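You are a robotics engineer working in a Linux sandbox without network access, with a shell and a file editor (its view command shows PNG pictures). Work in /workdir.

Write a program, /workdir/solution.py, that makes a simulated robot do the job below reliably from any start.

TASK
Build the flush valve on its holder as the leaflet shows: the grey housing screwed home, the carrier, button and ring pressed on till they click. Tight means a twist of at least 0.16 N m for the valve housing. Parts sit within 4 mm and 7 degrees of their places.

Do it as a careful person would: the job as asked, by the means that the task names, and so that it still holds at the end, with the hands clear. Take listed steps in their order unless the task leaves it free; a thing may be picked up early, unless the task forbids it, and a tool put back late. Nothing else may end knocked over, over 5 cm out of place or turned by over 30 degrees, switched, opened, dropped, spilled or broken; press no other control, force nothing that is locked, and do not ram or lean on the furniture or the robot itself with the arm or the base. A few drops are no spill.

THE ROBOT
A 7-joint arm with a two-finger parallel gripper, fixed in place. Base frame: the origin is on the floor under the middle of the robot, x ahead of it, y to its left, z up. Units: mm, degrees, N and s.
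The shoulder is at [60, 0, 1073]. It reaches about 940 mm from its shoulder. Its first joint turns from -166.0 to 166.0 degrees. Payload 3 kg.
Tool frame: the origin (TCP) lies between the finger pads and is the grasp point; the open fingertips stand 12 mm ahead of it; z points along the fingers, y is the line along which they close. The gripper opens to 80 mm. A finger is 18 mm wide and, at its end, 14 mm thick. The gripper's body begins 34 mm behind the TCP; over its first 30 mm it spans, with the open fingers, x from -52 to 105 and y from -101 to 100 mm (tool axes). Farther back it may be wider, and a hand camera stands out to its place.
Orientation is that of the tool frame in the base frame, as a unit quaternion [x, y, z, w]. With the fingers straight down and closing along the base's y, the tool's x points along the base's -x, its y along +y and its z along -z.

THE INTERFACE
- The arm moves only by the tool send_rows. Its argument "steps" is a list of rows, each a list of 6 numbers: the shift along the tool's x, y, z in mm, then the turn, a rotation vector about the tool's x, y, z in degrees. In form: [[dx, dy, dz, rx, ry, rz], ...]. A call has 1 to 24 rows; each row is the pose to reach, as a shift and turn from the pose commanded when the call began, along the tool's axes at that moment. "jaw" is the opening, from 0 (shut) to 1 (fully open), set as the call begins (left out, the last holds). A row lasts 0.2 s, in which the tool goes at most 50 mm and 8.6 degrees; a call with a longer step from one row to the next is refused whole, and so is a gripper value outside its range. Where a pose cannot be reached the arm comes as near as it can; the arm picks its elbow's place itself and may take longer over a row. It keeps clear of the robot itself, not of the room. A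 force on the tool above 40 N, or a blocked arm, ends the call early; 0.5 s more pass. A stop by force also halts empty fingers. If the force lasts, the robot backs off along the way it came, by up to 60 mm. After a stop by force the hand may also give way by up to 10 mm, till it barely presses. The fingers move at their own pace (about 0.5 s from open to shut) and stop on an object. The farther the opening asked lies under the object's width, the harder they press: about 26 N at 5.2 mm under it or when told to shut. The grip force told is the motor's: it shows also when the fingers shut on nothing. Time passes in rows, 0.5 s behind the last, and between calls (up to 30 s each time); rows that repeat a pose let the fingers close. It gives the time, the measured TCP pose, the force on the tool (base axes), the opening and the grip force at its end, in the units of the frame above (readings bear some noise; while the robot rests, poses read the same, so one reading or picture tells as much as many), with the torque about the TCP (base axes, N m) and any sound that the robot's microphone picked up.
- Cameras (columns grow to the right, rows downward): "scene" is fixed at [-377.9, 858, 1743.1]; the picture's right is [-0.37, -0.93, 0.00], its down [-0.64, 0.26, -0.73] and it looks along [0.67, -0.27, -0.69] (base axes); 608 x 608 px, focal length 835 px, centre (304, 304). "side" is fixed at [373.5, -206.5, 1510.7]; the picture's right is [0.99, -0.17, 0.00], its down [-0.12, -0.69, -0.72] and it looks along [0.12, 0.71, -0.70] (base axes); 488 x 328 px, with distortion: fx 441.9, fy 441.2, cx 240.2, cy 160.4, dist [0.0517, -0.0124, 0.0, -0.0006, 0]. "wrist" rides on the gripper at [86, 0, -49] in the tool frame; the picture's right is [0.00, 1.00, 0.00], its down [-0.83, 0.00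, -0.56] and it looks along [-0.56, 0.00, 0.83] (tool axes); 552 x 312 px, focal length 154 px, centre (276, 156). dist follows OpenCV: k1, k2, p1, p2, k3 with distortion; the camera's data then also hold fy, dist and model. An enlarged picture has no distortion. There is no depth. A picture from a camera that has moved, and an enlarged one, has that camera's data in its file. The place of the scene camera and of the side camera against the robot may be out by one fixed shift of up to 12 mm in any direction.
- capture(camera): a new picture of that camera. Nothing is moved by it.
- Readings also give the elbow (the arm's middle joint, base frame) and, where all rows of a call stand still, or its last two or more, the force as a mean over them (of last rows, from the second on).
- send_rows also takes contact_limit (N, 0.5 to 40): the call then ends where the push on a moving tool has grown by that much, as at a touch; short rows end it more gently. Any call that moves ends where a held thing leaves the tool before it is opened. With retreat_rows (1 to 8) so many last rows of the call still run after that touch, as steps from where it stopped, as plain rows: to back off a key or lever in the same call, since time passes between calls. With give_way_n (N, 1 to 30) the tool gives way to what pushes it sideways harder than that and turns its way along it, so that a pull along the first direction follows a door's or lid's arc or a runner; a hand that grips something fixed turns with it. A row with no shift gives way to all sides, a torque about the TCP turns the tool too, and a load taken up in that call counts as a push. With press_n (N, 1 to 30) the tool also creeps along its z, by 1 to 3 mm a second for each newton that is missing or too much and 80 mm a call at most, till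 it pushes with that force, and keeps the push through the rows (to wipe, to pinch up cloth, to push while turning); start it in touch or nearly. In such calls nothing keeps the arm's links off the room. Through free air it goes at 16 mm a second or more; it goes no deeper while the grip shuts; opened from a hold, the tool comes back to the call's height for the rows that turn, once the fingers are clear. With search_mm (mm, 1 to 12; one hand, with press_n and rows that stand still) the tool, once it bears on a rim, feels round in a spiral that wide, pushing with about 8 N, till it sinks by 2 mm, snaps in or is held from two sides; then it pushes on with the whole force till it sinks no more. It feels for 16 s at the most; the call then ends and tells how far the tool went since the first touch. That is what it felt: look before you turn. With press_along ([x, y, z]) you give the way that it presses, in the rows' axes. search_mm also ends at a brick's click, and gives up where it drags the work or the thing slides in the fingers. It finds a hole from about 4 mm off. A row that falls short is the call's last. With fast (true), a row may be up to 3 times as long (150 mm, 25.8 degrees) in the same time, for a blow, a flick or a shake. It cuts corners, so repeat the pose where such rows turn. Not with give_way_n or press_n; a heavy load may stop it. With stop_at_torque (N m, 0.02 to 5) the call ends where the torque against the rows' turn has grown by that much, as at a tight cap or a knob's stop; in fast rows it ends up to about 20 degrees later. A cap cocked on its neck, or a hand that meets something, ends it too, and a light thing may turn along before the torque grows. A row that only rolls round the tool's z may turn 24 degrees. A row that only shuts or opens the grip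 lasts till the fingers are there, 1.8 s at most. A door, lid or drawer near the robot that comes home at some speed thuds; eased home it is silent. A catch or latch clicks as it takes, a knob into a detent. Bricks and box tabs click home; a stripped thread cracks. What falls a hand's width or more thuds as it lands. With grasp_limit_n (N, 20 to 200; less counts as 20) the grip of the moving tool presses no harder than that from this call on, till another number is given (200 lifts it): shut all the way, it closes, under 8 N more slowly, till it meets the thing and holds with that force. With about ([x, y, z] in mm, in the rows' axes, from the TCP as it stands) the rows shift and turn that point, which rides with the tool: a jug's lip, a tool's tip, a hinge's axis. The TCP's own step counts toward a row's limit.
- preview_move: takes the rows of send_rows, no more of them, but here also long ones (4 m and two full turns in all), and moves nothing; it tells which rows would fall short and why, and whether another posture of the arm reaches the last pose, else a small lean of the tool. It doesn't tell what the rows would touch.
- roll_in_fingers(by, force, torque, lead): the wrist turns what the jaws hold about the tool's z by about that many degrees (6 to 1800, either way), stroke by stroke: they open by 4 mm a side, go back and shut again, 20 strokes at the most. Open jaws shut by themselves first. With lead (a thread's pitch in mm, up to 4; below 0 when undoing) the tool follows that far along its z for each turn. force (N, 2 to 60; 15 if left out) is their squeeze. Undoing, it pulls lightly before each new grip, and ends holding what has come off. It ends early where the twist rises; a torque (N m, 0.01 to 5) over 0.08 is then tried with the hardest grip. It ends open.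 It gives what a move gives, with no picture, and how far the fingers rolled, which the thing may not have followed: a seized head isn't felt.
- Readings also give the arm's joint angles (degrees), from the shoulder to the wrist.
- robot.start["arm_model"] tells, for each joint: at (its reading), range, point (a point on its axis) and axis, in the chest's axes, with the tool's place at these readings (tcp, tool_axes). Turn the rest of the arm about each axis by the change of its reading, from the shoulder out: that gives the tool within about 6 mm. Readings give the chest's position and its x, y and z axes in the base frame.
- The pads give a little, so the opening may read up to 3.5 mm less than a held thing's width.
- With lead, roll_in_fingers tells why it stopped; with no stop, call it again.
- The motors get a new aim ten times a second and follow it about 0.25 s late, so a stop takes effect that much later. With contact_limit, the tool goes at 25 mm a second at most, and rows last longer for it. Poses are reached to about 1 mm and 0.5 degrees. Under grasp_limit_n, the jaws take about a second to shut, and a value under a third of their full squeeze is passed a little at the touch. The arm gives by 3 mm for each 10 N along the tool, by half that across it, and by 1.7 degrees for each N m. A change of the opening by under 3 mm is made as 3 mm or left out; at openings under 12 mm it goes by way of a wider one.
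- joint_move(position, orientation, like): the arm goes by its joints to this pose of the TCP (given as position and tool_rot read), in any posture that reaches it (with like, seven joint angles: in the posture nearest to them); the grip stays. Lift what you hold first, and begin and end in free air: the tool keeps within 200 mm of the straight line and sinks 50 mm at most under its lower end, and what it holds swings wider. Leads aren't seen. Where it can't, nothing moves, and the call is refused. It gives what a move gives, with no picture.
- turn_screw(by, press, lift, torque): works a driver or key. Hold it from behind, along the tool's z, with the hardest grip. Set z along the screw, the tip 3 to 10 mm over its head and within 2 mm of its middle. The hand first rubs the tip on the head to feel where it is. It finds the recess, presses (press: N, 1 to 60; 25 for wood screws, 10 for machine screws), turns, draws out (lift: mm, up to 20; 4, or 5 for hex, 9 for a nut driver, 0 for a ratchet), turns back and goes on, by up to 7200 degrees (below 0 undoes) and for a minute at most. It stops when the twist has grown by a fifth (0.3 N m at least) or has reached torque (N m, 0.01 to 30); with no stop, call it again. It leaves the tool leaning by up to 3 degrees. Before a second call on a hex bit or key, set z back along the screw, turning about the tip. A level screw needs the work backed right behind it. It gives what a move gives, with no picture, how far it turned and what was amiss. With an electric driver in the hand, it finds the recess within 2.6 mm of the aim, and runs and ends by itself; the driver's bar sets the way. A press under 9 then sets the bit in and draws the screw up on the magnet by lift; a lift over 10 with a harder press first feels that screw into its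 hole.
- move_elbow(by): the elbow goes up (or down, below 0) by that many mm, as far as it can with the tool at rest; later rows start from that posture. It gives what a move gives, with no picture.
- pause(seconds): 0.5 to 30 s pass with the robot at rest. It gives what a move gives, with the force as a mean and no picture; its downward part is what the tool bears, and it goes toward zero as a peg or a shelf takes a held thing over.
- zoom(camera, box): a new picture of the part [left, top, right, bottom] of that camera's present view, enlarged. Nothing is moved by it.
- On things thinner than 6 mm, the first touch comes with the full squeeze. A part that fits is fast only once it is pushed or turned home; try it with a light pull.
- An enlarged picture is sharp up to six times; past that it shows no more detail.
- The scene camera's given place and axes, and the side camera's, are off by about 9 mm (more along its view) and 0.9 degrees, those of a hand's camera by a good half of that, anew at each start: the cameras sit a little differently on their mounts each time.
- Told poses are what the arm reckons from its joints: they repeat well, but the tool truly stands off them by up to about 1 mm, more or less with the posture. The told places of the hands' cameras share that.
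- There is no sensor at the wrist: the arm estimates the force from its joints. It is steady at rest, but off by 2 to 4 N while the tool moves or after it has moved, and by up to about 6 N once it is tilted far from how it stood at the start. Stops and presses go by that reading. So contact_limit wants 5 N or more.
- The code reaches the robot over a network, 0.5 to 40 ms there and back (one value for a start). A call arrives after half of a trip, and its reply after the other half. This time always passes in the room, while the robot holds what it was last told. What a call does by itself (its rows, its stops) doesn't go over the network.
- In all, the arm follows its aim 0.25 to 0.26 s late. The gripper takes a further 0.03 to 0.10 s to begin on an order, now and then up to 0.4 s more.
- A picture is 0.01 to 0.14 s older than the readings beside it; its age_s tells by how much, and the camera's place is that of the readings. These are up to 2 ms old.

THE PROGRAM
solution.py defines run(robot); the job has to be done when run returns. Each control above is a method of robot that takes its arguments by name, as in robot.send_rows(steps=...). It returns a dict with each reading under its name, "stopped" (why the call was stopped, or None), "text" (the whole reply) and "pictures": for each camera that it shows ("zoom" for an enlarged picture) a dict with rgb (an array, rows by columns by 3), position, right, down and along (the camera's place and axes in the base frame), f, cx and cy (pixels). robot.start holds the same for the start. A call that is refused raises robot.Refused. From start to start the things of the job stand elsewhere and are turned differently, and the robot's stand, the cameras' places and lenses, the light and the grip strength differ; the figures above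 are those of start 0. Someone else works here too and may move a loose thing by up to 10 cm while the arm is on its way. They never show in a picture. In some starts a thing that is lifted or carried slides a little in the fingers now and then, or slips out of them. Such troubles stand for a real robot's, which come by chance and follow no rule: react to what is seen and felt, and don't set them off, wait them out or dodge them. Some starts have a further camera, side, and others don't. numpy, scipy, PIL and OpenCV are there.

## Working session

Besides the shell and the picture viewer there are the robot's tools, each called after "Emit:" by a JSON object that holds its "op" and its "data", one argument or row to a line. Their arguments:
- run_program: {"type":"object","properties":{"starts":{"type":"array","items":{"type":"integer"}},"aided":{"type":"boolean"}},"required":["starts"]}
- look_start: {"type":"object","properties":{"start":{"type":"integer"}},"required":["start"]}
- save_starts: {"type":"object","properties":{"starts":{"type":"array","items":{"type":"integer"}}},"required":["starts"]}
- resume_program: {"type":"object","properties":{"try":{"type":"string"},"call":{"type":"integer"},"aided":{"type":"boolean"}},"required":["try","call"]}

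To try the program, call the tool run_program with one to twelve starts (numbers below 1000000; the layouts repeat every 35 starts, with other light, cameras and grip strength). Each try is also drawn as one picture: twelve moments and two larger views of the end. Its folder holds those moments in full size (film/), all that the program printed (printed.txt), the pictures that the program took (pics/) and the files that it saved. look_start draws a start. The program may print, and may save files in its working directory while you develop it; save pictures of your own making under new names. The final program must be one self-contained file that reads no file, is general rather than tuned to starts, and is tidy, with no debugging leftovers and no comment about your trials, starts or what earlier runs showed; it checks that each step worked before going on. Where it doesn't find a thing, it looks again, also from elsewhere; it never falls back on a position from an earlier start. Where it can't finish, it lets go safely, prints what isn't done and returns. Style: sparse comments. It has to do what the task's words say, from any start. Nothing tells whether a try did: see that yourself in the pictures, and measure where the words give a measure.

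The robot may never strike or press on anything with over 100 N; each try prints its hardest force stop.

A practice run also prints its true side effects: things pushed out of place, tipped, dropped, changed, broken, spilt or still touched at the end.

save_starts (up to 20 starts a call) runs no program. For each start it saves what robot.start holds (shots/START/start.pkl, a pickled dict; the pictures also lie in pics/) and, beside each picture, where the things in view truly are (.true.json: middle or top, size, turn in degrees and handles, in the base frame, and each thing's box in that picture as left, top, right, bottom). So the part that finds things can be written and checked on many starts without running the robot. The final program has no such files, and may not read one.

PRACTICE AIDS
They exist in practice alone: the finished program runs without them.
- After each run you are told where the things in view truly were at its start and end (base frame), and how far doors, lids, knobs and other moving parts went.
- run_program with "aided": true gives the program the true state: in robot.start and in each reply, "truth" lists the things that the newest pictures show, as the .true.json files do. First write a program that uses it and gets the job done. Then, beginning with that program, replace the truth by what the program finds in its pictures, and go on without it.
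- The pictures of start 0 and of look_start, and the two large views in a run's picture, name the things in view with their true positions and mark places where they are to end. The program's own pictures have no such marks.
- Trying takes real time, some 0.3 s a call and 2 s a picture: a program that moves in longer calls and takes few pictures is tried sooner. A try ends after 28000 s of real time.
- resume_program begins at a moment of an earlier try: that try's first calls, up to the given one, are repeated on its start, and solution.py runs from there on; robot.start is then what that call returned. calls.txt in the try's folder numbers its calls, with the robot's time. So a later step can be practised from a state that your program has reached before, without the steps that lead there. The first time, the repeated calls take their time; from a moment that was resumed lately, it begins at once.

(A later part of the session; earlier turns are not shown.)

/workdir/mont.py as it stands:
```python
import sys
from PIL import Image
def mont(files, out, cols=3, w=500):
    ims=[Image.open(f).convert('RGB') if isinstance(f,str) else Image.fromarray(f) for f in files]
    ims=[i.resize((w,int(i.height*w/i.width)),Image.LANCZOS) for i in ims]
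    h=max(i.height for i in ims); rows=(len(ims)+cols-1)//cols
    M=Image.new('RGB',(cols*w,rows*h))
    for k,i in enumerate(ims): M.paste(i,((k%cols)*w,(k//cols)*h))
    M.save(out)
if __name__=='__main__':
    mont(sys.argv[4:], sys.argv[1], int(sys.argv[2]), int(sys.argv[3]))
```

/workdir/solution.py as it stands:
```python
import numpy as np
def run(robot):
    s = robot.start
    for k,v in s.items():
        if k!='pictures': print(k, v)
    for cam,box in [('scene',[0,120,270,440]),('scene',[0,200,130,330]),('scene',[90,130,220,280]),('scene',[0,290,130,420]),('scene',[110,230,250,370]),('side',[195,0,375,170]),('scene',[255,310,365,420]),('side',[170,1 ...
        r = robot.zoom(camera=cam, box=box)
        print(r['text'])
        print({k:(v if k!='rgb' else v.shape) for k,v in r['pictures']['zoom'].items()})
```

View /workdir/v/a.png

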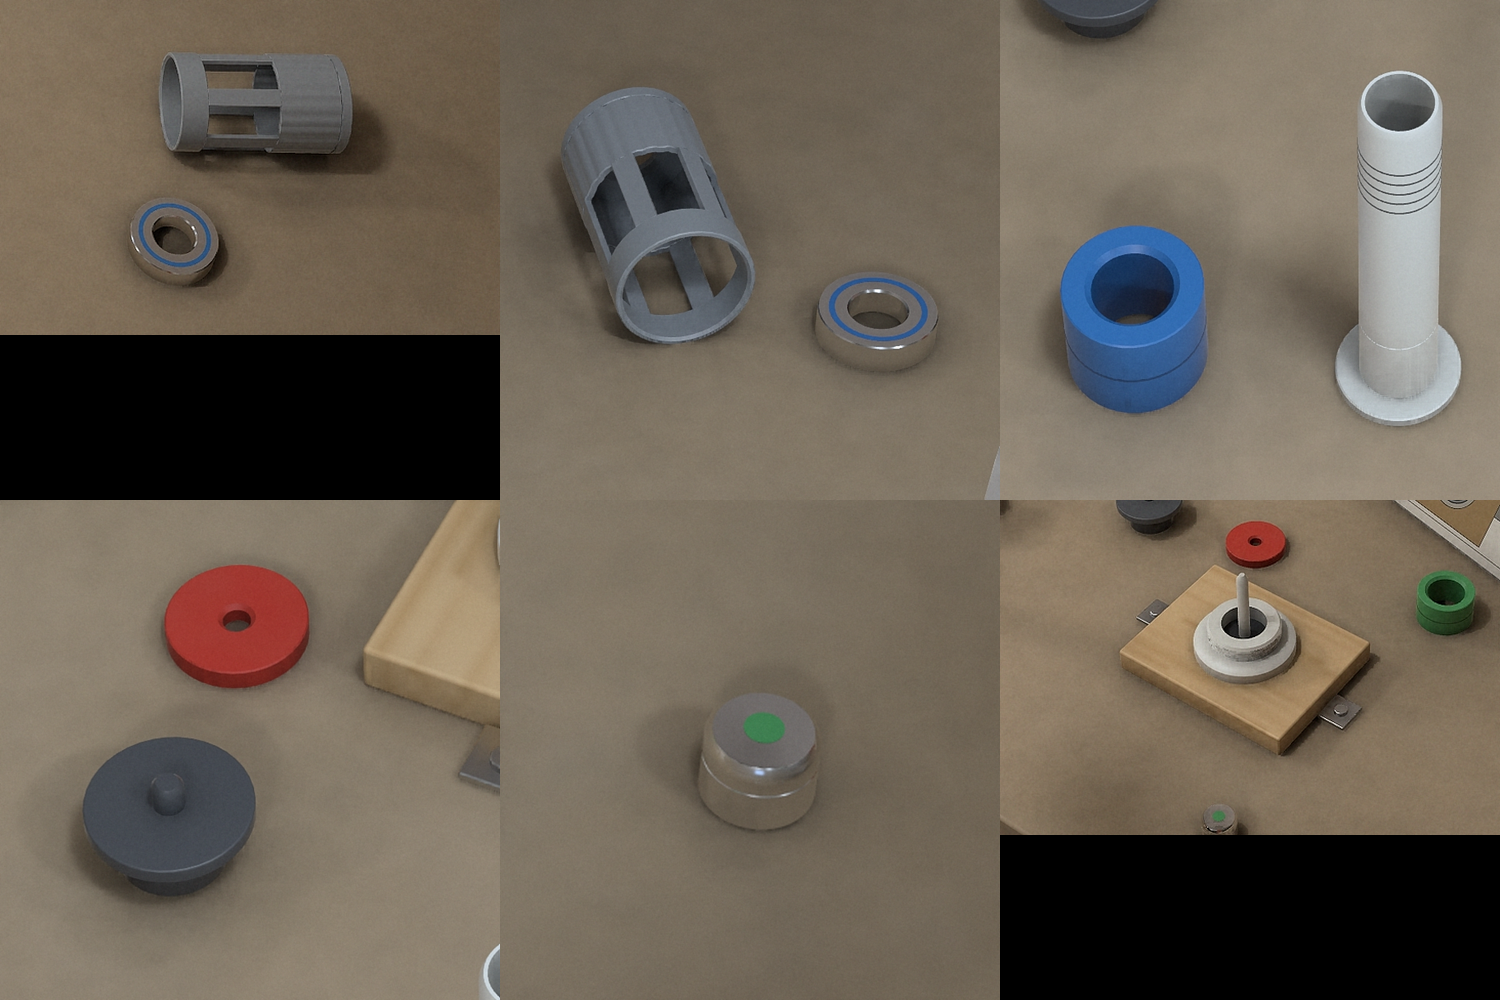

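View /workdir/v/b.png

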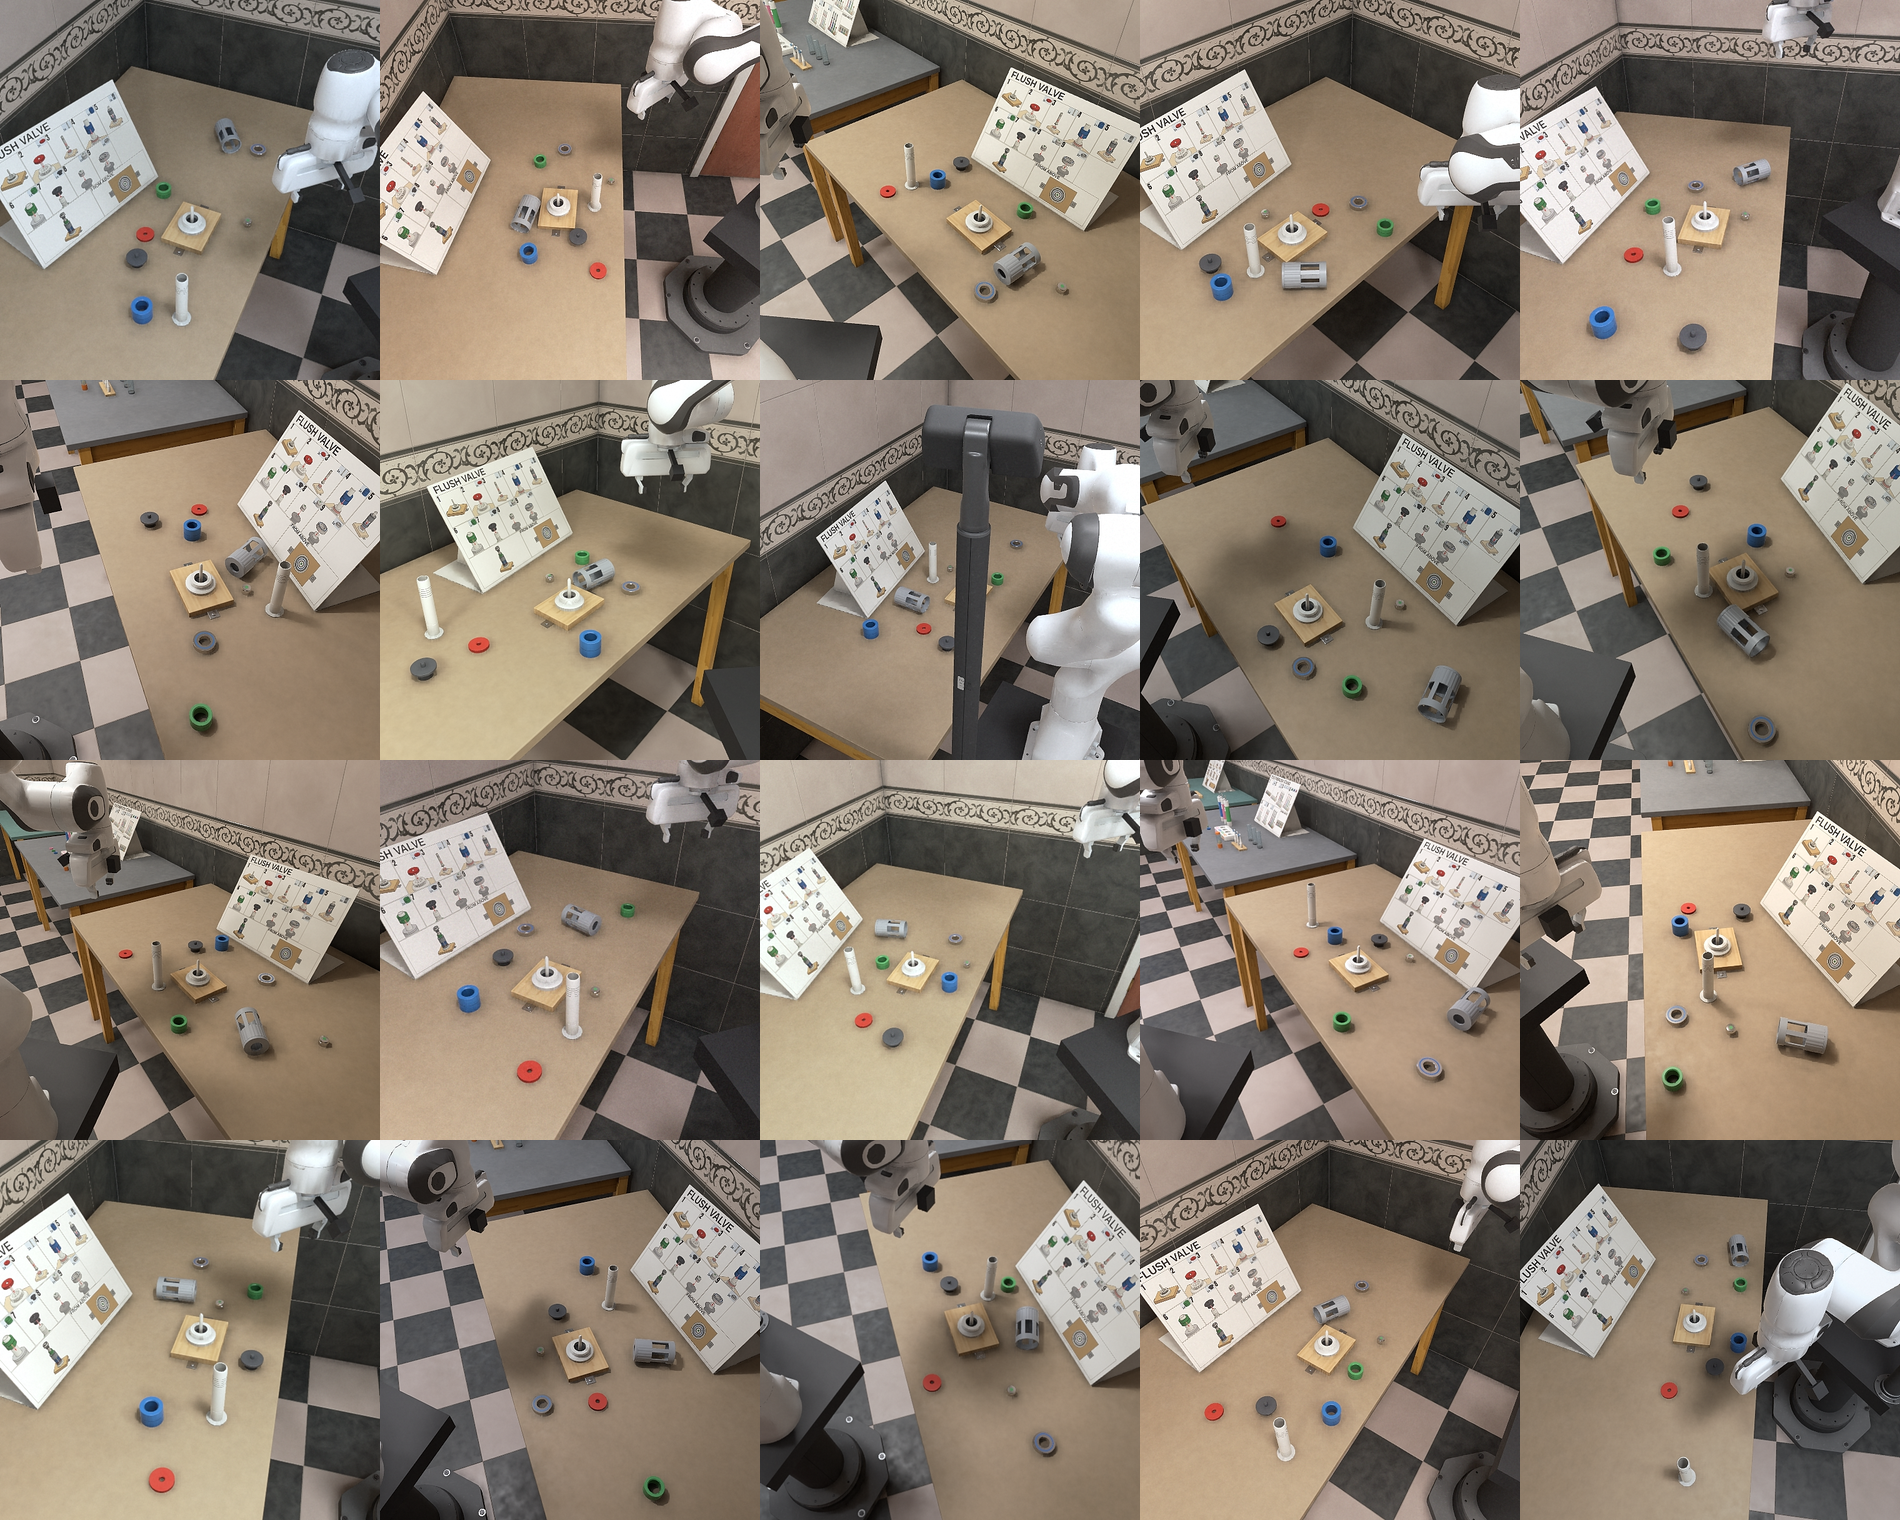

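```bash
cd /workdir; cat > lib0.py <<'EOF'
import numpy as np, time, pickle
from scipy.spatial.transform import Rotation as Rot
def A(x): return np.array(x,float)
def tool_R(yaw, tilt=0.0):
    """yaw: direction (deg) of the camera side (tool x) for tilt 0; tilt>0: fingers lean toward yaw, camera goes up"""
    a=np.radians(yaw); t=np.radians(tilt)
    h=A([np.cos(a),np.sin(a),0]); up=A([0,0,1])
    z=np.sin(t)*h-np.cos(t)*up; x=np.cos(t)*h+np.sin(t)*up
    return np.column_stack([x,np.cross(z,x),z])
class Arm:
    def __init__(s,robot):
        s.r=robot; s.take(robot.start); s.cp=s.p.copy(); s.cR=s.R.copy()
    def take(s,r):
        s.last=r; s.p=A(r['position']); s.R=Rot.from_quat(r['tool_rot']).as_matrix(); s.q=A(r['joint angles']); return r
    def rows(s,p,R,step=40,turn=8):
        d=s.cR.T@(A(p)-s.cp); w=Rot.from_matrix(s.cR.T@R).as_rotvec(degrees=True)
        n=max(1,int(np.ceil(max(np.linalg.norm(d)/step,np.linalg.norm(w)/turn))))
        return [list(np.r_[d,w]*(k+1)/n) for k in range(n)]
    def go(s,p,R=None,step=40,turn=8,**kw):
        R=s.cR if R is None else R
        while True:
            rows=s.rows(p,R,step,turn); part=rows[:24]
            r=s.take(s.r.send_rows(steps=part,**kw))
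            s.cp=s.cp+s.cR@A(part[-1][:3]); s.cR=s.cR@Rot.from_rotvec(part[-1][3:],degrees=True).as_matrix()
            if r['stopped']:
                s.cp=s.p.copy(); s.cR=s.R.copy(); return r
            if len(rows)<=24: return r
    def zoom_at(s,cam,P,half):
        c=s.r.start['pictures'][cam]; d=A(P)-c['position']; z=d@c['along']
        u=c['cx']+c['f']*(d@c['right'])/z; v=c['cy']+c['f']*(d@c['down'])/z; h=half*c['f']/z
        return s.r.zoom(camera=cam,box=[int(u-h),int(v-h),int(u+h),int(v+h)])
EOF
cat lib0.py > solution.py; cat >> solution.py <<'EOF'
def run(robot):
    a=Arm(robot)
    for p,R in [([400,330,950],tool_R(180)),([400,330,950],tool_R(90)),([400,330,950],tool_R(70,0)),([400,330,950],tool_R(0))]:
        r=a.go(p,R); print(r['text'], list(r['pictures']), [k for k in r])
        a.zoom_at('side',A(p)+[0,0,70],140); a.zoom_at('scene',A(p)+[0,0,70],140)
    print(robot.preview_move(steps=[[0,0,600,0,0,0]]))
    r=robot.capture(camera='wrist'); print(r)
    r=robot.zoom(camera='wrist',box=[100,160,452,312])
    r=a.go(p,R,jaw=0.0); print(r['text'])
    r=robot.zoom(camera='wrist',box=[196,190,356,280])
EOF
```

```text
(no output)
```

Emit:
{"op": "run_program", "data": {
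  "starts": [0]
}}

```text
start 0: the program ran to its end; ended at 11 s after 17 calls; force stops 0; side effects: none; picture: runs/003_start0/film.png
truly, at the start (base frame, mm): valve seal middle [462.0, 628.0, 744.0], turned 140.0 degrees; overflow pipe middle [202.0, 628.0, 815.0], turned 20.0 degrees; large float middle [241.0, 707.0, 760.0], turned -53.0 degrees; small float middle [589.0, 532.0, 753.0], turned 47.0 degrees; valve housing middle [729.0, 275.0, 769.0], turned 79.0 degrees; button carrier middle [386.0, 673.0, 757.0], turned -96.0 degrees; half flush button middle [402.0, 366.0, 749.0], turned -144.0 degrees; full flush ring middle [657.0, 205.0, 746.0], turned 154.0 degrees
truly, at the end (base frame, mm): valve seal middle [462.0, 628.0, 744.0], turned 140.0 degrees; overflow pipe middle [202.0, 628.0, 815.0], turned 20.0 degrees; large float middle [241.0, 707.0, 760.0], turned -53.0 degrees; small float middle [589.0, 532.0, 753.0], turned 47.0 degrees; valve housing middle [729.0, 275.0, 769.0], turned 79.0 degrees; button carrier middle [386.0, 673.0, 757.0], turned -96.0 degrees; half flush button middle [402.0, 366.0, 749.0], turned -144.0 degrees; full flush ring middle [657.0, 205.0, 746.0], turned 154.0 degrees
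1]
chest axes: [[1.0, 0.0, 0.0], [0.0, 1.0, 0.0], [0.0, 0.0, 1.0]] [] ['stopped', 'text', 't', 'position', 'tool_rot', 'force', 'wrist_torque', 'width', 'finger_force', 'joint angles', 'elbow', 'out of reach, approached as far as the arm can', "joints allow a turn about the tool's z of", 'chest position', 'chest axes', 'pictures']
{'stopped': None, 'text': 'would fall short: row 1 (row 1: joint 2, 3 at its end (1 is at the shoulder); short by 25.0 mm and 0.0 degrees; no clear posture reaches the last pose from here)', 'would fall short': 'row 1 (row 1: joint 2, 3 at its end (1 is at the shoulder); short by 25.0 mm and 0.0 degrees; no clear posture reaches the last pose from here)', 'pictures': {}}
{'stopped': None, 'text': 'taken', 'taken': '', 'pictures': {'wrist': {'position': array([441.2, 406.3, 999.6]), 'right': array([ 0.8787, -0.4772,  0.0018]), 'down': array([-0.396 , -0.7271,  0.5608]), 'along': array([-0.2663, -0.4936, -0.828 ]), 'f': 154.1, 'cx': 276.0, 'cy': 156.0, 'age_s': 0.094, 'rgb': array([[[187, 168, 144],
        [188, 170, 146],
        [186, 169, 145],
        ...,
        [120, 117, 115],
        [119, 116, 115],
        [119, 117, 114]],

       [[194, 176, 151],
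        [191, 173, 149],
        [189, 171, 148],
        ...,
        [120, 117, 117],
        [120, 117, 117],
        [121, 119, 117]],

       [[196, 178, 153],
        [191, 173, 148],
        [188, 171, 146],
        ...,
        [122, 119, 119],
        [121, 120, 119],
        [122, 120, 119]],

       ...,

       [[ 14,  16,  19],
        [ 14,  15,  17],
        [ 15,  15,  17],
        ...,
        [ 68,  67,  64],
        [ 66,  65,  63],
        [ 66,  65,  62]],

       [[ 98, 106, 116],
        [101, 108, 116],
        [ 97, 104, 112],
        ...,
        [ 66,  66,  63],
        [ 67,  65,  63],
        [ 67,  65,  63]],

       [[122, 134, 148],
        [123, 135, 149],
        [128, 140, 154],
        ...,
        [ 63,  63,  59],
        [ 66,  65,  61],
        [ 66,  64,  62]]], shape=(312, 552, 3), dtype=uint8)}}}
t: 11.1
position: [399.8, 329.6, 950.7]
tool_rot: [0.859, 0.511, 0.0, 0.001]
force: [-0.2, 1.8, 1.0]
mean force: [0.04, 1.78, 0.61]
wrist_torque: [-0.21, 0.02, 0.19]
width: 0.0
finger_force: 17.8
joint angles: [-46.8, -60.9, 84.4, 135.3, 65.1, 73.3, 118.6]
elbow: [-66.0, 255.2, 1234.1]
joints allow a turn about the tool's z of: [0.0, -360.0]
chest position: [-0.1, -0.2, 1073.1]
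chest axes: [[1.0, 0.0, 0.0], [0.0, 1.0, 0.0], [0.0, 0.0, 1.0]]
```

```bash
cd /workdir; head -70 runs/003_start0/printed.txt | cut -c1-300; cat runs/003_start0/calls.txt | cut -c1-200; ls runs/003_start0/pics runs/003_start0/film; P=runs/003_start0/pics; python3 mont.py v/a.png 4 480 $(ls $P/*zoom.png | head -8)
```

```text
t: 1.9
position: [400.2, 329.4, 949.7]
tool_rot: [0.0, 1.0, 0.0, -0.001]
force: [-1.7, -0.6, 0.1]
wrist_torque: [-0.02, -0.15, 0.16]
width: 80.0
finger_force: 0.1
joint angles: [57.7, -2.1, -13.6, 140.9, -0.8, 41.2, 44.7]
elbow: [113.3, 47.0, 1392.0]
joints allow a turn about the tool's z of: [70.0, -250.0]
chest position: [-0.1, -0.2, 1073.1]
chest axes: [[1.0, -0.0001, 0.0001], [0.0001, 1.0, 0.0001], [-0.0001, -0.0001, 1.0]] [] ['stopped', 'text', 't', 'position', 'tool_rot', 'force', 'wrist_torque', 'width', 'finger_force', 'joint angles', 'elbow', "joints allow a turn about the tool's z of", 'chest position', 'chest axes', 'pictures']
t: 7.5
position: [399.9, 329.9, 950.3]
tool_rot: [0.708, 0.706, 0.001, 0.001]
force: [-1.0, 0.5, 1.1]
wrist_torque: [-0.06, -0.11, 0.14]
width: 80.0
finger_force: 0.1
joint angles: [-44.5, -43.0, 86.4, 137.0, 52.0, 59.4, 97.7]
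elbow: [-33.1, 207.1, 1308.0]
joints allow a turn about the tool's z of: [20.0, -340.0]
chest position: [-0.1, -0.2, 1073.1]
chest axes: [[1.0, 0.0, 0.0], [0.0, 1.0, 0.0], [0.0, 0.0, 1.0]] [] ['stopped', 'text', 't', 'position', 'tool_rot', 'force', 'wrist_torque', 'width', 'finger_force', 'joint angles', 'elbow', "joints allow a turn about the tool's z of", 'chest position', 'chest axes', 'pictures']
t: 8.7
position: [400.0, 329.5, 950.0]
tool_rot: [0.819, 0.574, 0.0, 0.001]
force: [-0.4, 0.0, 1.0]
wrist_torque: [-0.2, -0.05, 0.11]
width: 80.0
finger_force: 0.1
joint angles: [-45.2, -47.6, 86.1, 136.5, 55.7, 62.9, 115.3]
elbow: [-43.0, 220.9, 1290.1]
joints allow a turn about the tool's z of: [0.0, -360.0]
chest position: [-0.1, -0.2, 1073.1]
chest axes: [[1.0, 0.0, 0.0], [0.0, 1.0, 0.0], [0.0, 0.0, 1.0]] [] ['stopped', 'text', 't', 'position', 'tool_rot', 'force', 'wrist_torque', 'width', 'finger_force', 'joint angles', 'elbow', "joints allow a turn about the tool's z of", 'chest position', 'chest axes', 'pictures']
t: 9.8
position: [400.1, 330.7, 950.5]
tool_rot: [0.86, 0.511, 0.0, 0.001]
force: [0.3, 1.4, 0.5]
wrist_torque: [-0.21, 0.16, 0.29]
width: 80.0
finger_force: 0.0
joint angles: [-46.9, -61.0, 84.4, 135.2, 65.2, 73.4, 118.7]
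elbow: [-65.9, 254.9, 1233.1]
out of reach, approached as far as the arm can: row 2 (row 2: the arm would meet the robot's body; short by 0.0 mm and 7.0 degrees)
joints allow a turn about the tool's z of: [0.0, -360.0]
chest position: [-0.1, -0.2, 1073.1]
chest axes: [[1.0, 0.0, 0.0], [0.0, 1.0, 0.0], [0.0, 0.0, 1.0]] [] ['stopped', 'text', 't', 'position', 'tool_rot', 'force', 'wrist_torque', 'width', 'finger_force', 'joint angles', 'elbow', 'out of reach, approached as far as the arm can', "joints allow a turn about the tool's z of", 'chest positio
{'stopped': None, 'text': 'would fall short: row 1 (row 1: joint 2, 3 at its end (1 is at the shoulder); short by 25.0 mm and 0.0 degrees; no clear posture reaches the last pose from here)', 'would fall short': 'row 1 (row 1: joint 2, 3 at its end (1 is at the shoulder); short by 25.0 mm and 0.0 deg
{'stopped': None, 'text': 'taken', 'taken': '', 'pictures': {'wrist': {'position': array([441.2, 406.3, 999.6]), 'right': array([ 0.8787, -0.4772,  0.0018]), 'down': array([-0.396 , -0.7271,  0.5608]), 'along': array([-0.2663, -0.4936, -0.828 ]), 'f': 154.1, 'cx': 276.0, 'cy': 156.0, 'age_s': 0.094,
        [188, 170, 146],
        [186, 169, 145],
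        ...,
        [120, 117, 115],
        [119, 116, 115],
        [119, 117, 114]],

       [[194, 176, 151],
        [191, 173, 149],
        [189, 171, 148],
        ...,
        [120, 117, 117],
        [120, 117, 117],
        [121, 119, 117]],

       [[196, 178, 153],
        [191, 173, 148],
        [188, 171, 146],
        ...,
1 1.9 s send_rows
2 1.9 s zoom
3 2.0 s zoom
4 7.5 s send_rows
5 7.5 s zoom
6 7.6 s zoom
7 8.7 s send_rows
8 8.8 s zoom
9 8.8 s zoom
10 9.8 s send_rows
11 9.8 s zoom
12 9.8 s zoom
13 9.9 s preview_move
14 9.9 s capture
15 9.9 s zoom
16 11.1 s send_rows
17 11.1 s zoom
runs/003_start0/film:
00_0s.png
01_0s.png
02_0s.png
03_7s.png
04_7s.png
05_7s.png
06_7s.png
07_7s.png
08_7s.png
09_11s.png
10_11s.png
11_11s.png

runs/003_start0/pics:
000_scene.json
000_scene.png
000_side.json
000_side.png
000_wrist.json
000_wrist.png
002_zoom.json
002_zoom.png
003_zoom.json
003_zoom.png
006_zoom.json
006_zoom.png
007_zoom.json
007_zoom.png
009_zoom.json
009_zoom.png
010_zoom.json
010_zoom.png
012_zoom.json
012_zoom.png
013_zoom.json
013_zoom.png
015_wrist.json
015_wrist.png
016_zoom.json
016_zoom.png
018_zoom.json
018_zoom.png
```

View /workdir/v/a.png

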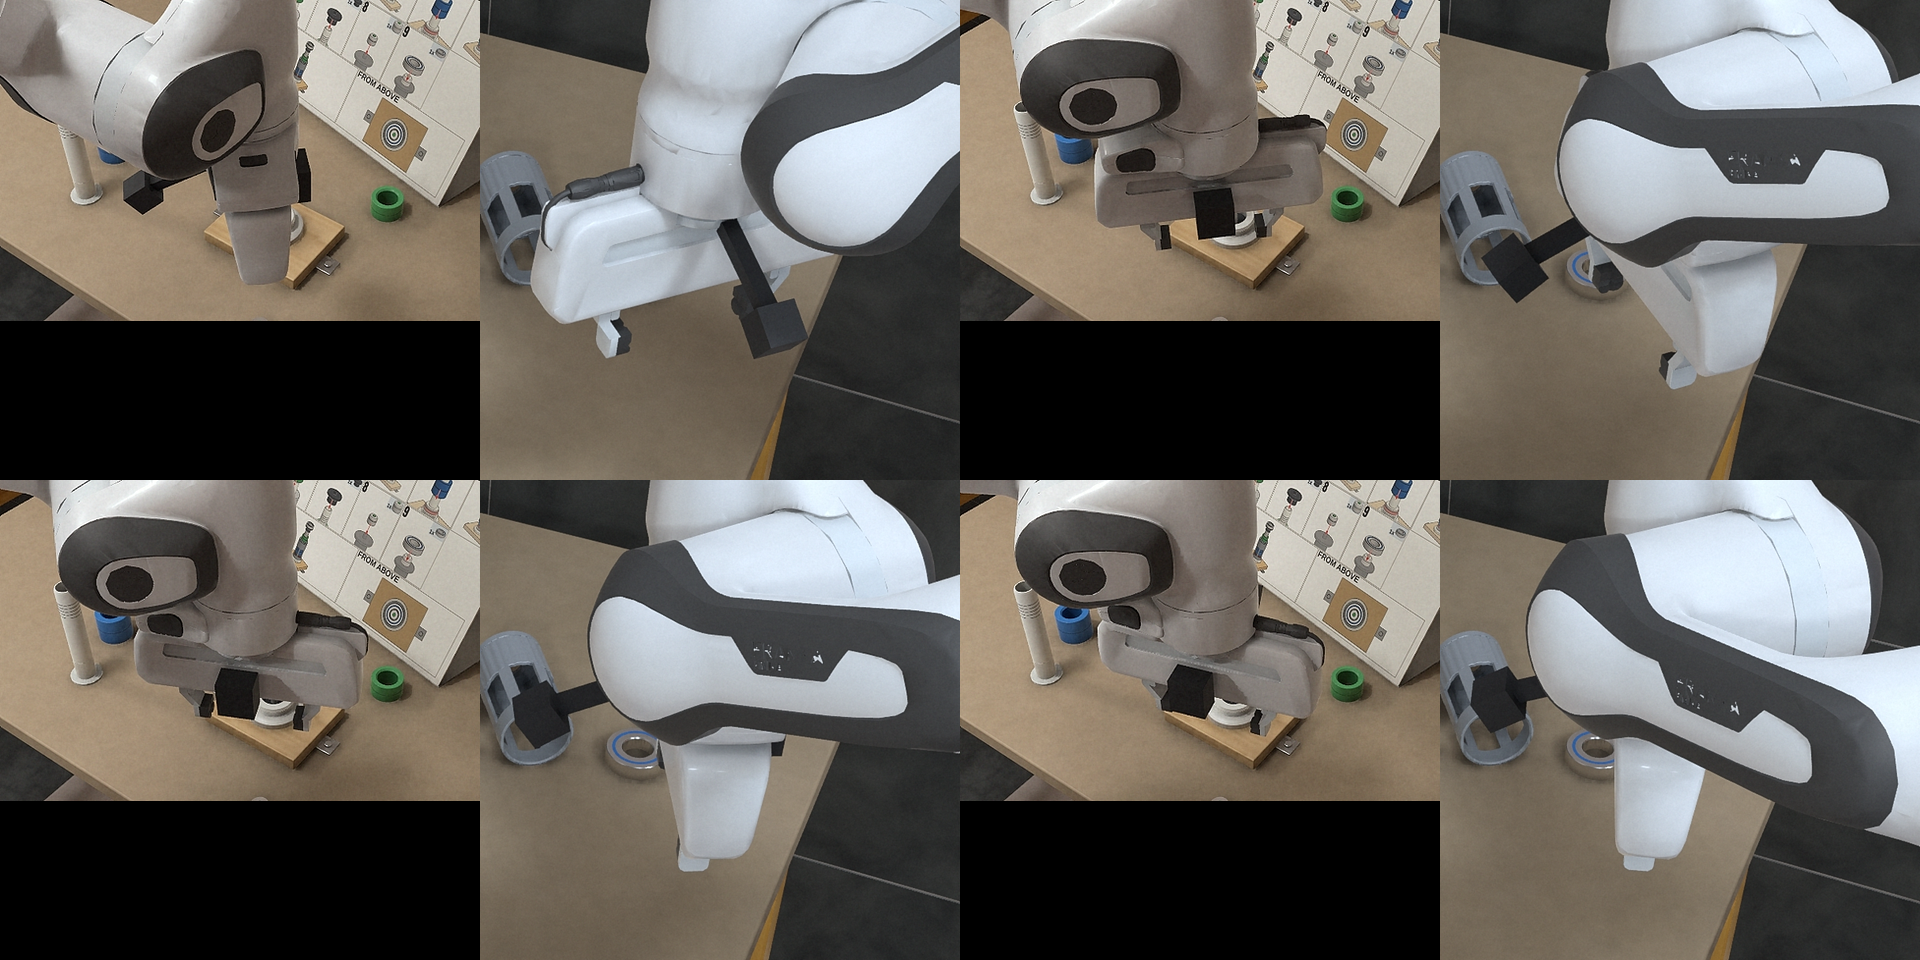

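View /workdir/runs/003_start0/film.png

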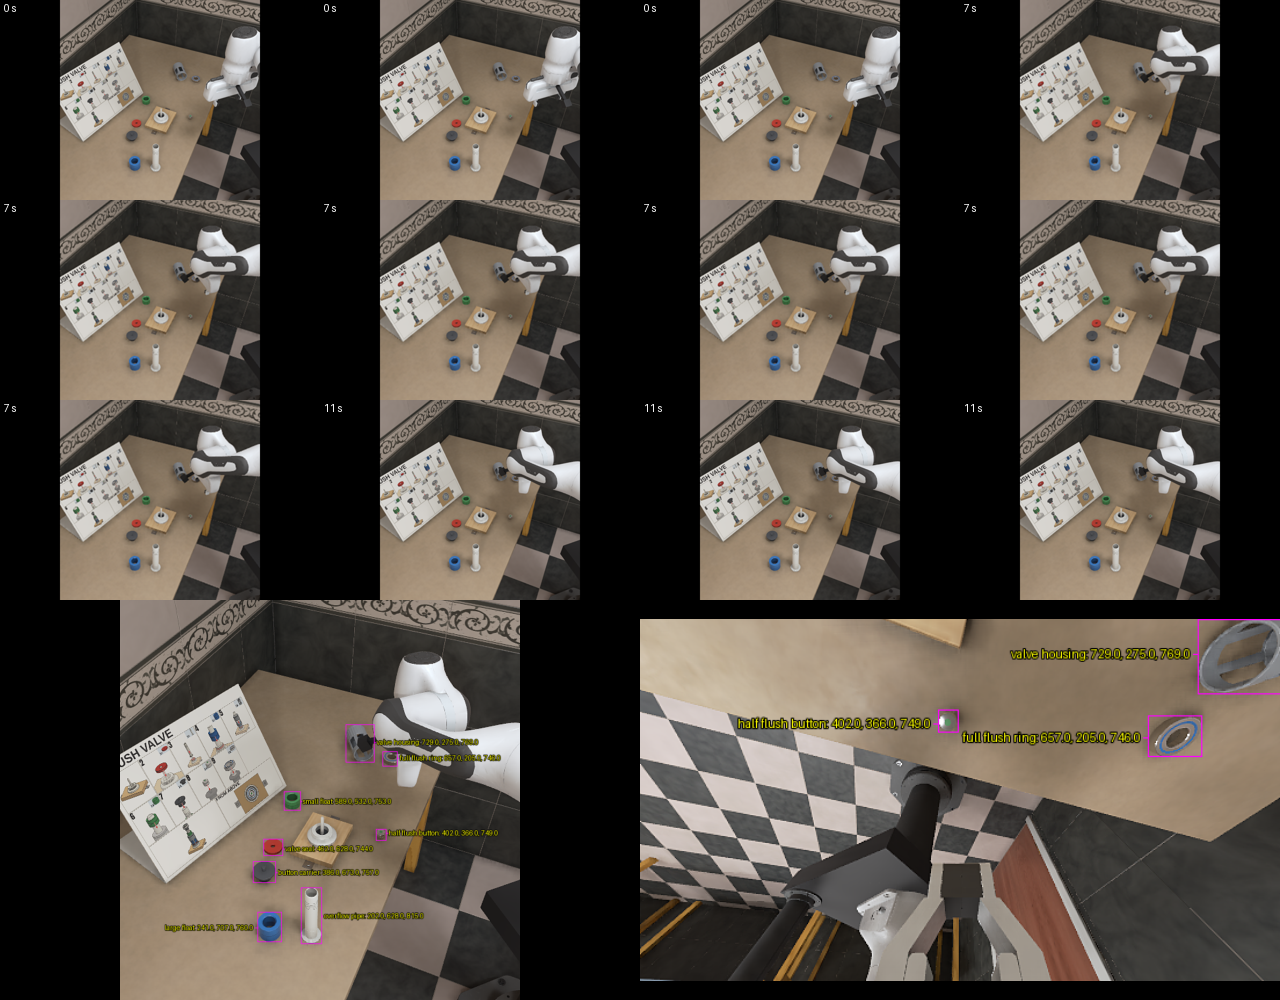

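```bash
cd /workdir; python3 - <<'EOF'
import pickle, numpy as np
from mont import mont
ims=[]
for i in range(12):
    s=pickle.load(open(f'shots/{i}/start.pkl','rb'))
    ims.append(s['pictures']['wrist']['rgb'])
    from scipy.spatial.transform import Rotation as Rot
    R=Rot.from_quat(s['tool_rot']).as_matrix(); c=s['pictures']['wrist']
    print(i, np.round(R.T@(c['position']-s['position']),1), np.round(R.T@c['along'],4), np.round(R.T@c['right'],4), s['joint angles'], s['arm_model']['point'][0])
mont(ims,'v/a.png',3,640)
EOF
P=runs/003_start0/pics; python3 mont.py v/b.png 2 900 $P/016_zoom.png $P/018_zoom.png
```

```text
0 [ 86.1  -0.1 -49.2] [-0.5634  0.0014  0.8263] [-1.0e-04  1.0e+00 -1.8e-03] [69.4, -30.0, -0.1, 151.0, -0.1, 59.0, 69.4] [60.0, 0.0, 0.0]
1 [ 86.1   0.  -48.9] [-5.635e-01 -3.000e-04  8.260e-01] [5.e-04 1.e+00 5.e-04] [27.9, -13.3, 0.5, 141.6, 0.2, 51.7, 28.4] [60.0, 0.0, 0.0]
2 [ 85.7   0.2 -48.7] [-5.637e-01  8.000e-04  8.260e-01] [ 7.e-04  1.e+00 -5.e-04] [60.3, -32.5, 37.3, 146.7, 21.8, 61.9, 82.5] [60.0, 0.0, 0.0]
3 [ 85.6  -0.3 -47.8] [-5.626e-01  6.000e-04  8.268e-01] [ 7.e-04  1.e+00 -2.e-04] [24.2, -29.3, 1.4, 156.6, 0.9, 52.7, 24.9] [60.0, 0.0, 0.0]
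4 [ 86.3  -0.3 -49.3] [-5.617e-01  7.000e-04  8.274e-01] [ 1.e-03  1.e+00 -1.e-04] [25.1, -33.9, 2.6, 143.4, 1.4, 70.5, 26.8] [60.0, 0.0, 0.0]
5 [ 85.8   0.3 -49.2] [-5.607e-01 -7.000e-04  8.280e-01] [-1.e-03  1.e+00  1.e-04] [-18.7, -40.6, -4.9, 148.5, -3.4, 72.1, -21.4] [60.0, 0.0, 0.0]
6 [ 85.7   0.3 -49. ] [-0.5627  0.0014  0.8267] [ 1.0e-04  1.0e+00 -1.7e-03] [29.7, -5.6, 0.1, 133.9, 0.0, 51.7, 29.8] [60.0, 0.0, 0.0]
7 [ 85.8   0.4 -49. ] [-0.5598 -0.0017  0.8286] [-2.e-03  1.e+00  6.e-04] [23.6, -35.6, -3.3, 151.1, -2.1, 64.4, 21.9] [60.0, 0.0, 0.0]
8 [ 86.6   0.  -49. ] [-0.5631  0.0016  0.8264] [ 0.001   1.     -0.0012] [64.1, -21.9, 1.1, 145.2, 0.4, 56.7, 64.9] [60.0, 0.0, 0.0]
9 [ 85.5  -0.3 -49.1] [-0.5619  0.0018  0.8271] [ 1.8e-03  1.0e+00 -9.0e-04] [76.9, -9.4, 3.8, 133.3, 0.8, 55.9, 80.3] [60.0, 0.0, 0.0]
10 [ 86.    0.1 -49.4] [-5.621e-01 -6.000e-04  8.270e-01] [-5.e-04  1.e+00  5.e-04] [74.7, -3.9, 17.9, 129.9, 1.4, 53.9, 91.6] [60.0, 0.0, 0.0]
11 [ 85.7   0.  -48.8] [-0.5633 -0.0009  0.8262] [-8.e-04  1.e+00  4.e-04] [16.9, -19.4, 0.5, 142.5, 0.2, 56.8, 17.3] [60.0, 0.0, 0.0]
```

View /workdir/v/a.png

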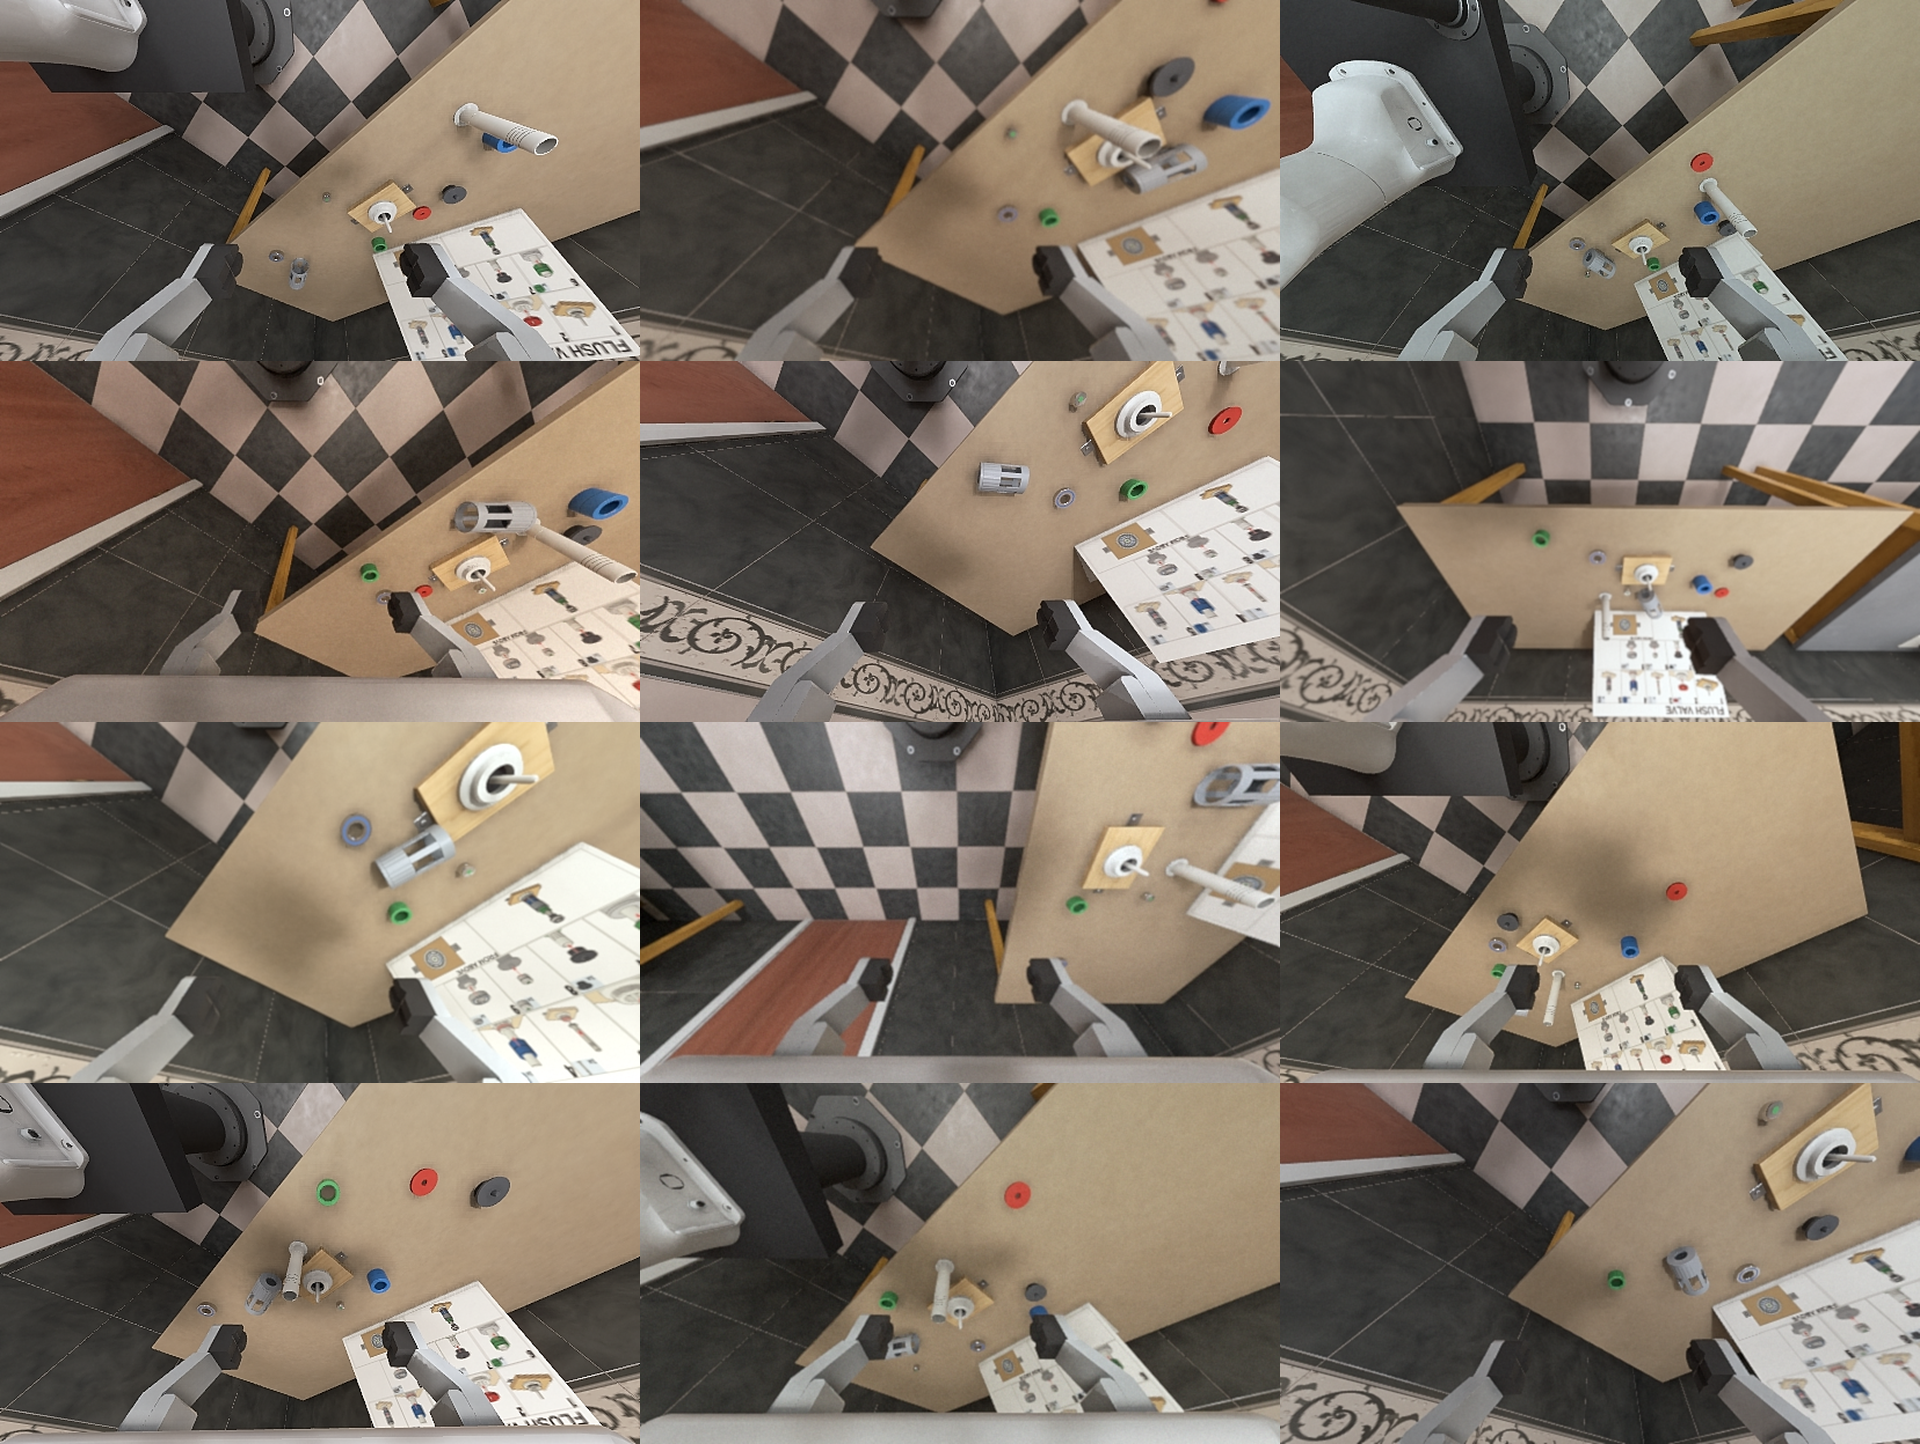

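View /workdir/v/b.png

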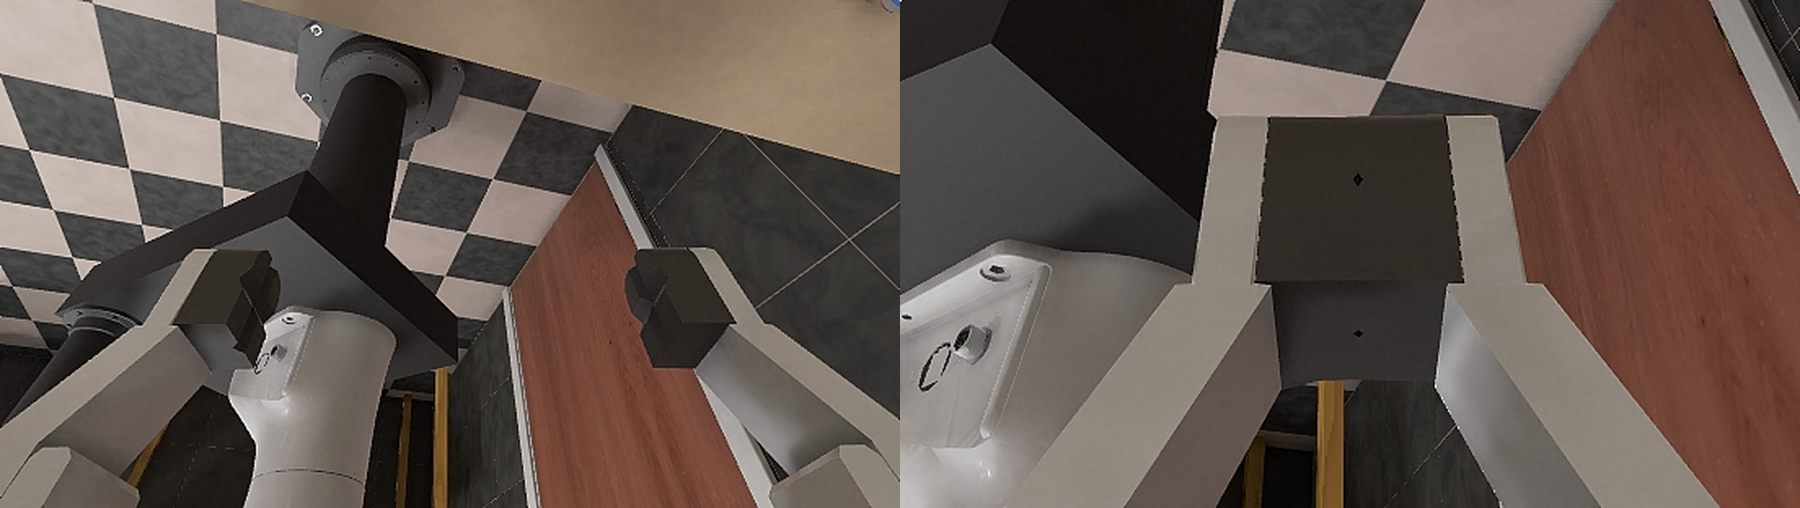

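```bash
cd /workdir; cat >> lib0.py <<'EOF'
CAM_P=A([86,0,-49.]); CAM_R=np.column_stack([[0,1,0],[-0.8268,0,-0.5625],[-0.5625,0,0.8268]])
def wzoom(a,P,half):
    C=a.p+a.R@CAM_P; Rc=a.R@CAM_R; d=Rc.T@(A(P)-C)
    u=276+154.1*d[0]/d[2]; v=156+154.1*d[1]/d[2]; h=max(26,half*154.1/d[2])
    w=h*552/312
    box=[int(max(0,u-w)),int(max(0,v-h)),int(min(552,u+w)),int(min(312,v+h))]
    r=a.r.zoom(camera='wrist',box=box)
    pic=r['pictures']['zoom']; pic['tcp']=a.p.copy(); pic['R']=a.R.copy(); pic['q']=a.q.copy(); pic['cp']=a.cp.copy(); pic['cR']=a.cR.copy(); pic['box']=box; pic['truth']=r.get('truth')
    return pic
def view_pose(P,yaw,tilt,dist,off=0):
    R=tool_R(yaw,tilt); o=np.radians(off)
    ray=R@CAM_R@A([0,np.sin(o),np.cos(o)])
    return A(P)-ray*dist-R@CAM_P, R
EOF
python3 - <<'EOF'
import json,numpy as np
c=json.load(open('/workdir/runs/002_start0/pics/007_zoom.json'))
d=np.array(c['along'])+(288-c['cx'])/c['f']*np.array(c['right'])+(219-c['cy'])/c['f']*np.array(c['down'])
print(np.array(c['position'])+d*(782-c['position'][2])/d[2])
EOF
cat lib0.py > solution.py; cat >> solution.py <<'EOF'
def run(robot):
    a=Arm(robot); T={t['name']:A(t['centre']) for t in robot.start['truth']}
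    H=A([430,505,790]); out=[]
    def look(name,P,yaw,tilt,dist,half,off=0):
        p,R=view_pose(P,yaw,tilt,dist,off)
        r=a.go(p,R); print(name,np.round(p),r['stopped'],r.get('out of reach, approached as far as the arm can'),r['joint angles'], np.round(a.p-a.cp,2))
        pic=wzoom(a,P,half); pic['name']=name; out.append(pic)
    for yaw,tilt,dist,off in [(230,0,220,0),(170,0,220,0),(290,0,220,0),(350,0,220,0),(350,30,220,0),(290,30,220,-20),(230,20,170,0),(230,-20,170,0),(230,0,300,-25),(200,0,170,10),(260,0,170,0)]:
        look('base',H,yaw,tilt,dist,50,off)
    for n,yaws,dist,half in [('valve seal',[230,200],150,30),('button carrier',[230,270],150,35),('small float',[230,270],150,30),('half flush button',[220,280],130,20),('full flush ring',[200,260],140,30),('valve housing',[200,260,300],180,60)]:
        for yaw in yaws:
            a.go([a.cp[0],a.cp[1],920]); p,R=view_pose(T[n],yaw,0,dist); a.go([p[0],p[1],920],R)
            look(n,T[n],yaw,0,dist,half)
    a.go([a.cp[0],a.cp[1],960])
    for n,yaws,dist,half in [('overflow pipe',[250,300],230,90),('large float',[250,320],260,30)]:
        for yaw in yaws:
            p,R=view_pose(T[n],yaw,0,dist); a.go([p[0],p[1],960],R)
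            look(n,T[n],yaw,0,dist,half)
    pickle.dump(out,open('geo0.pkl','wb'))
EOF
```

```text
[463.03903218 515.97640136 782.        ]
```

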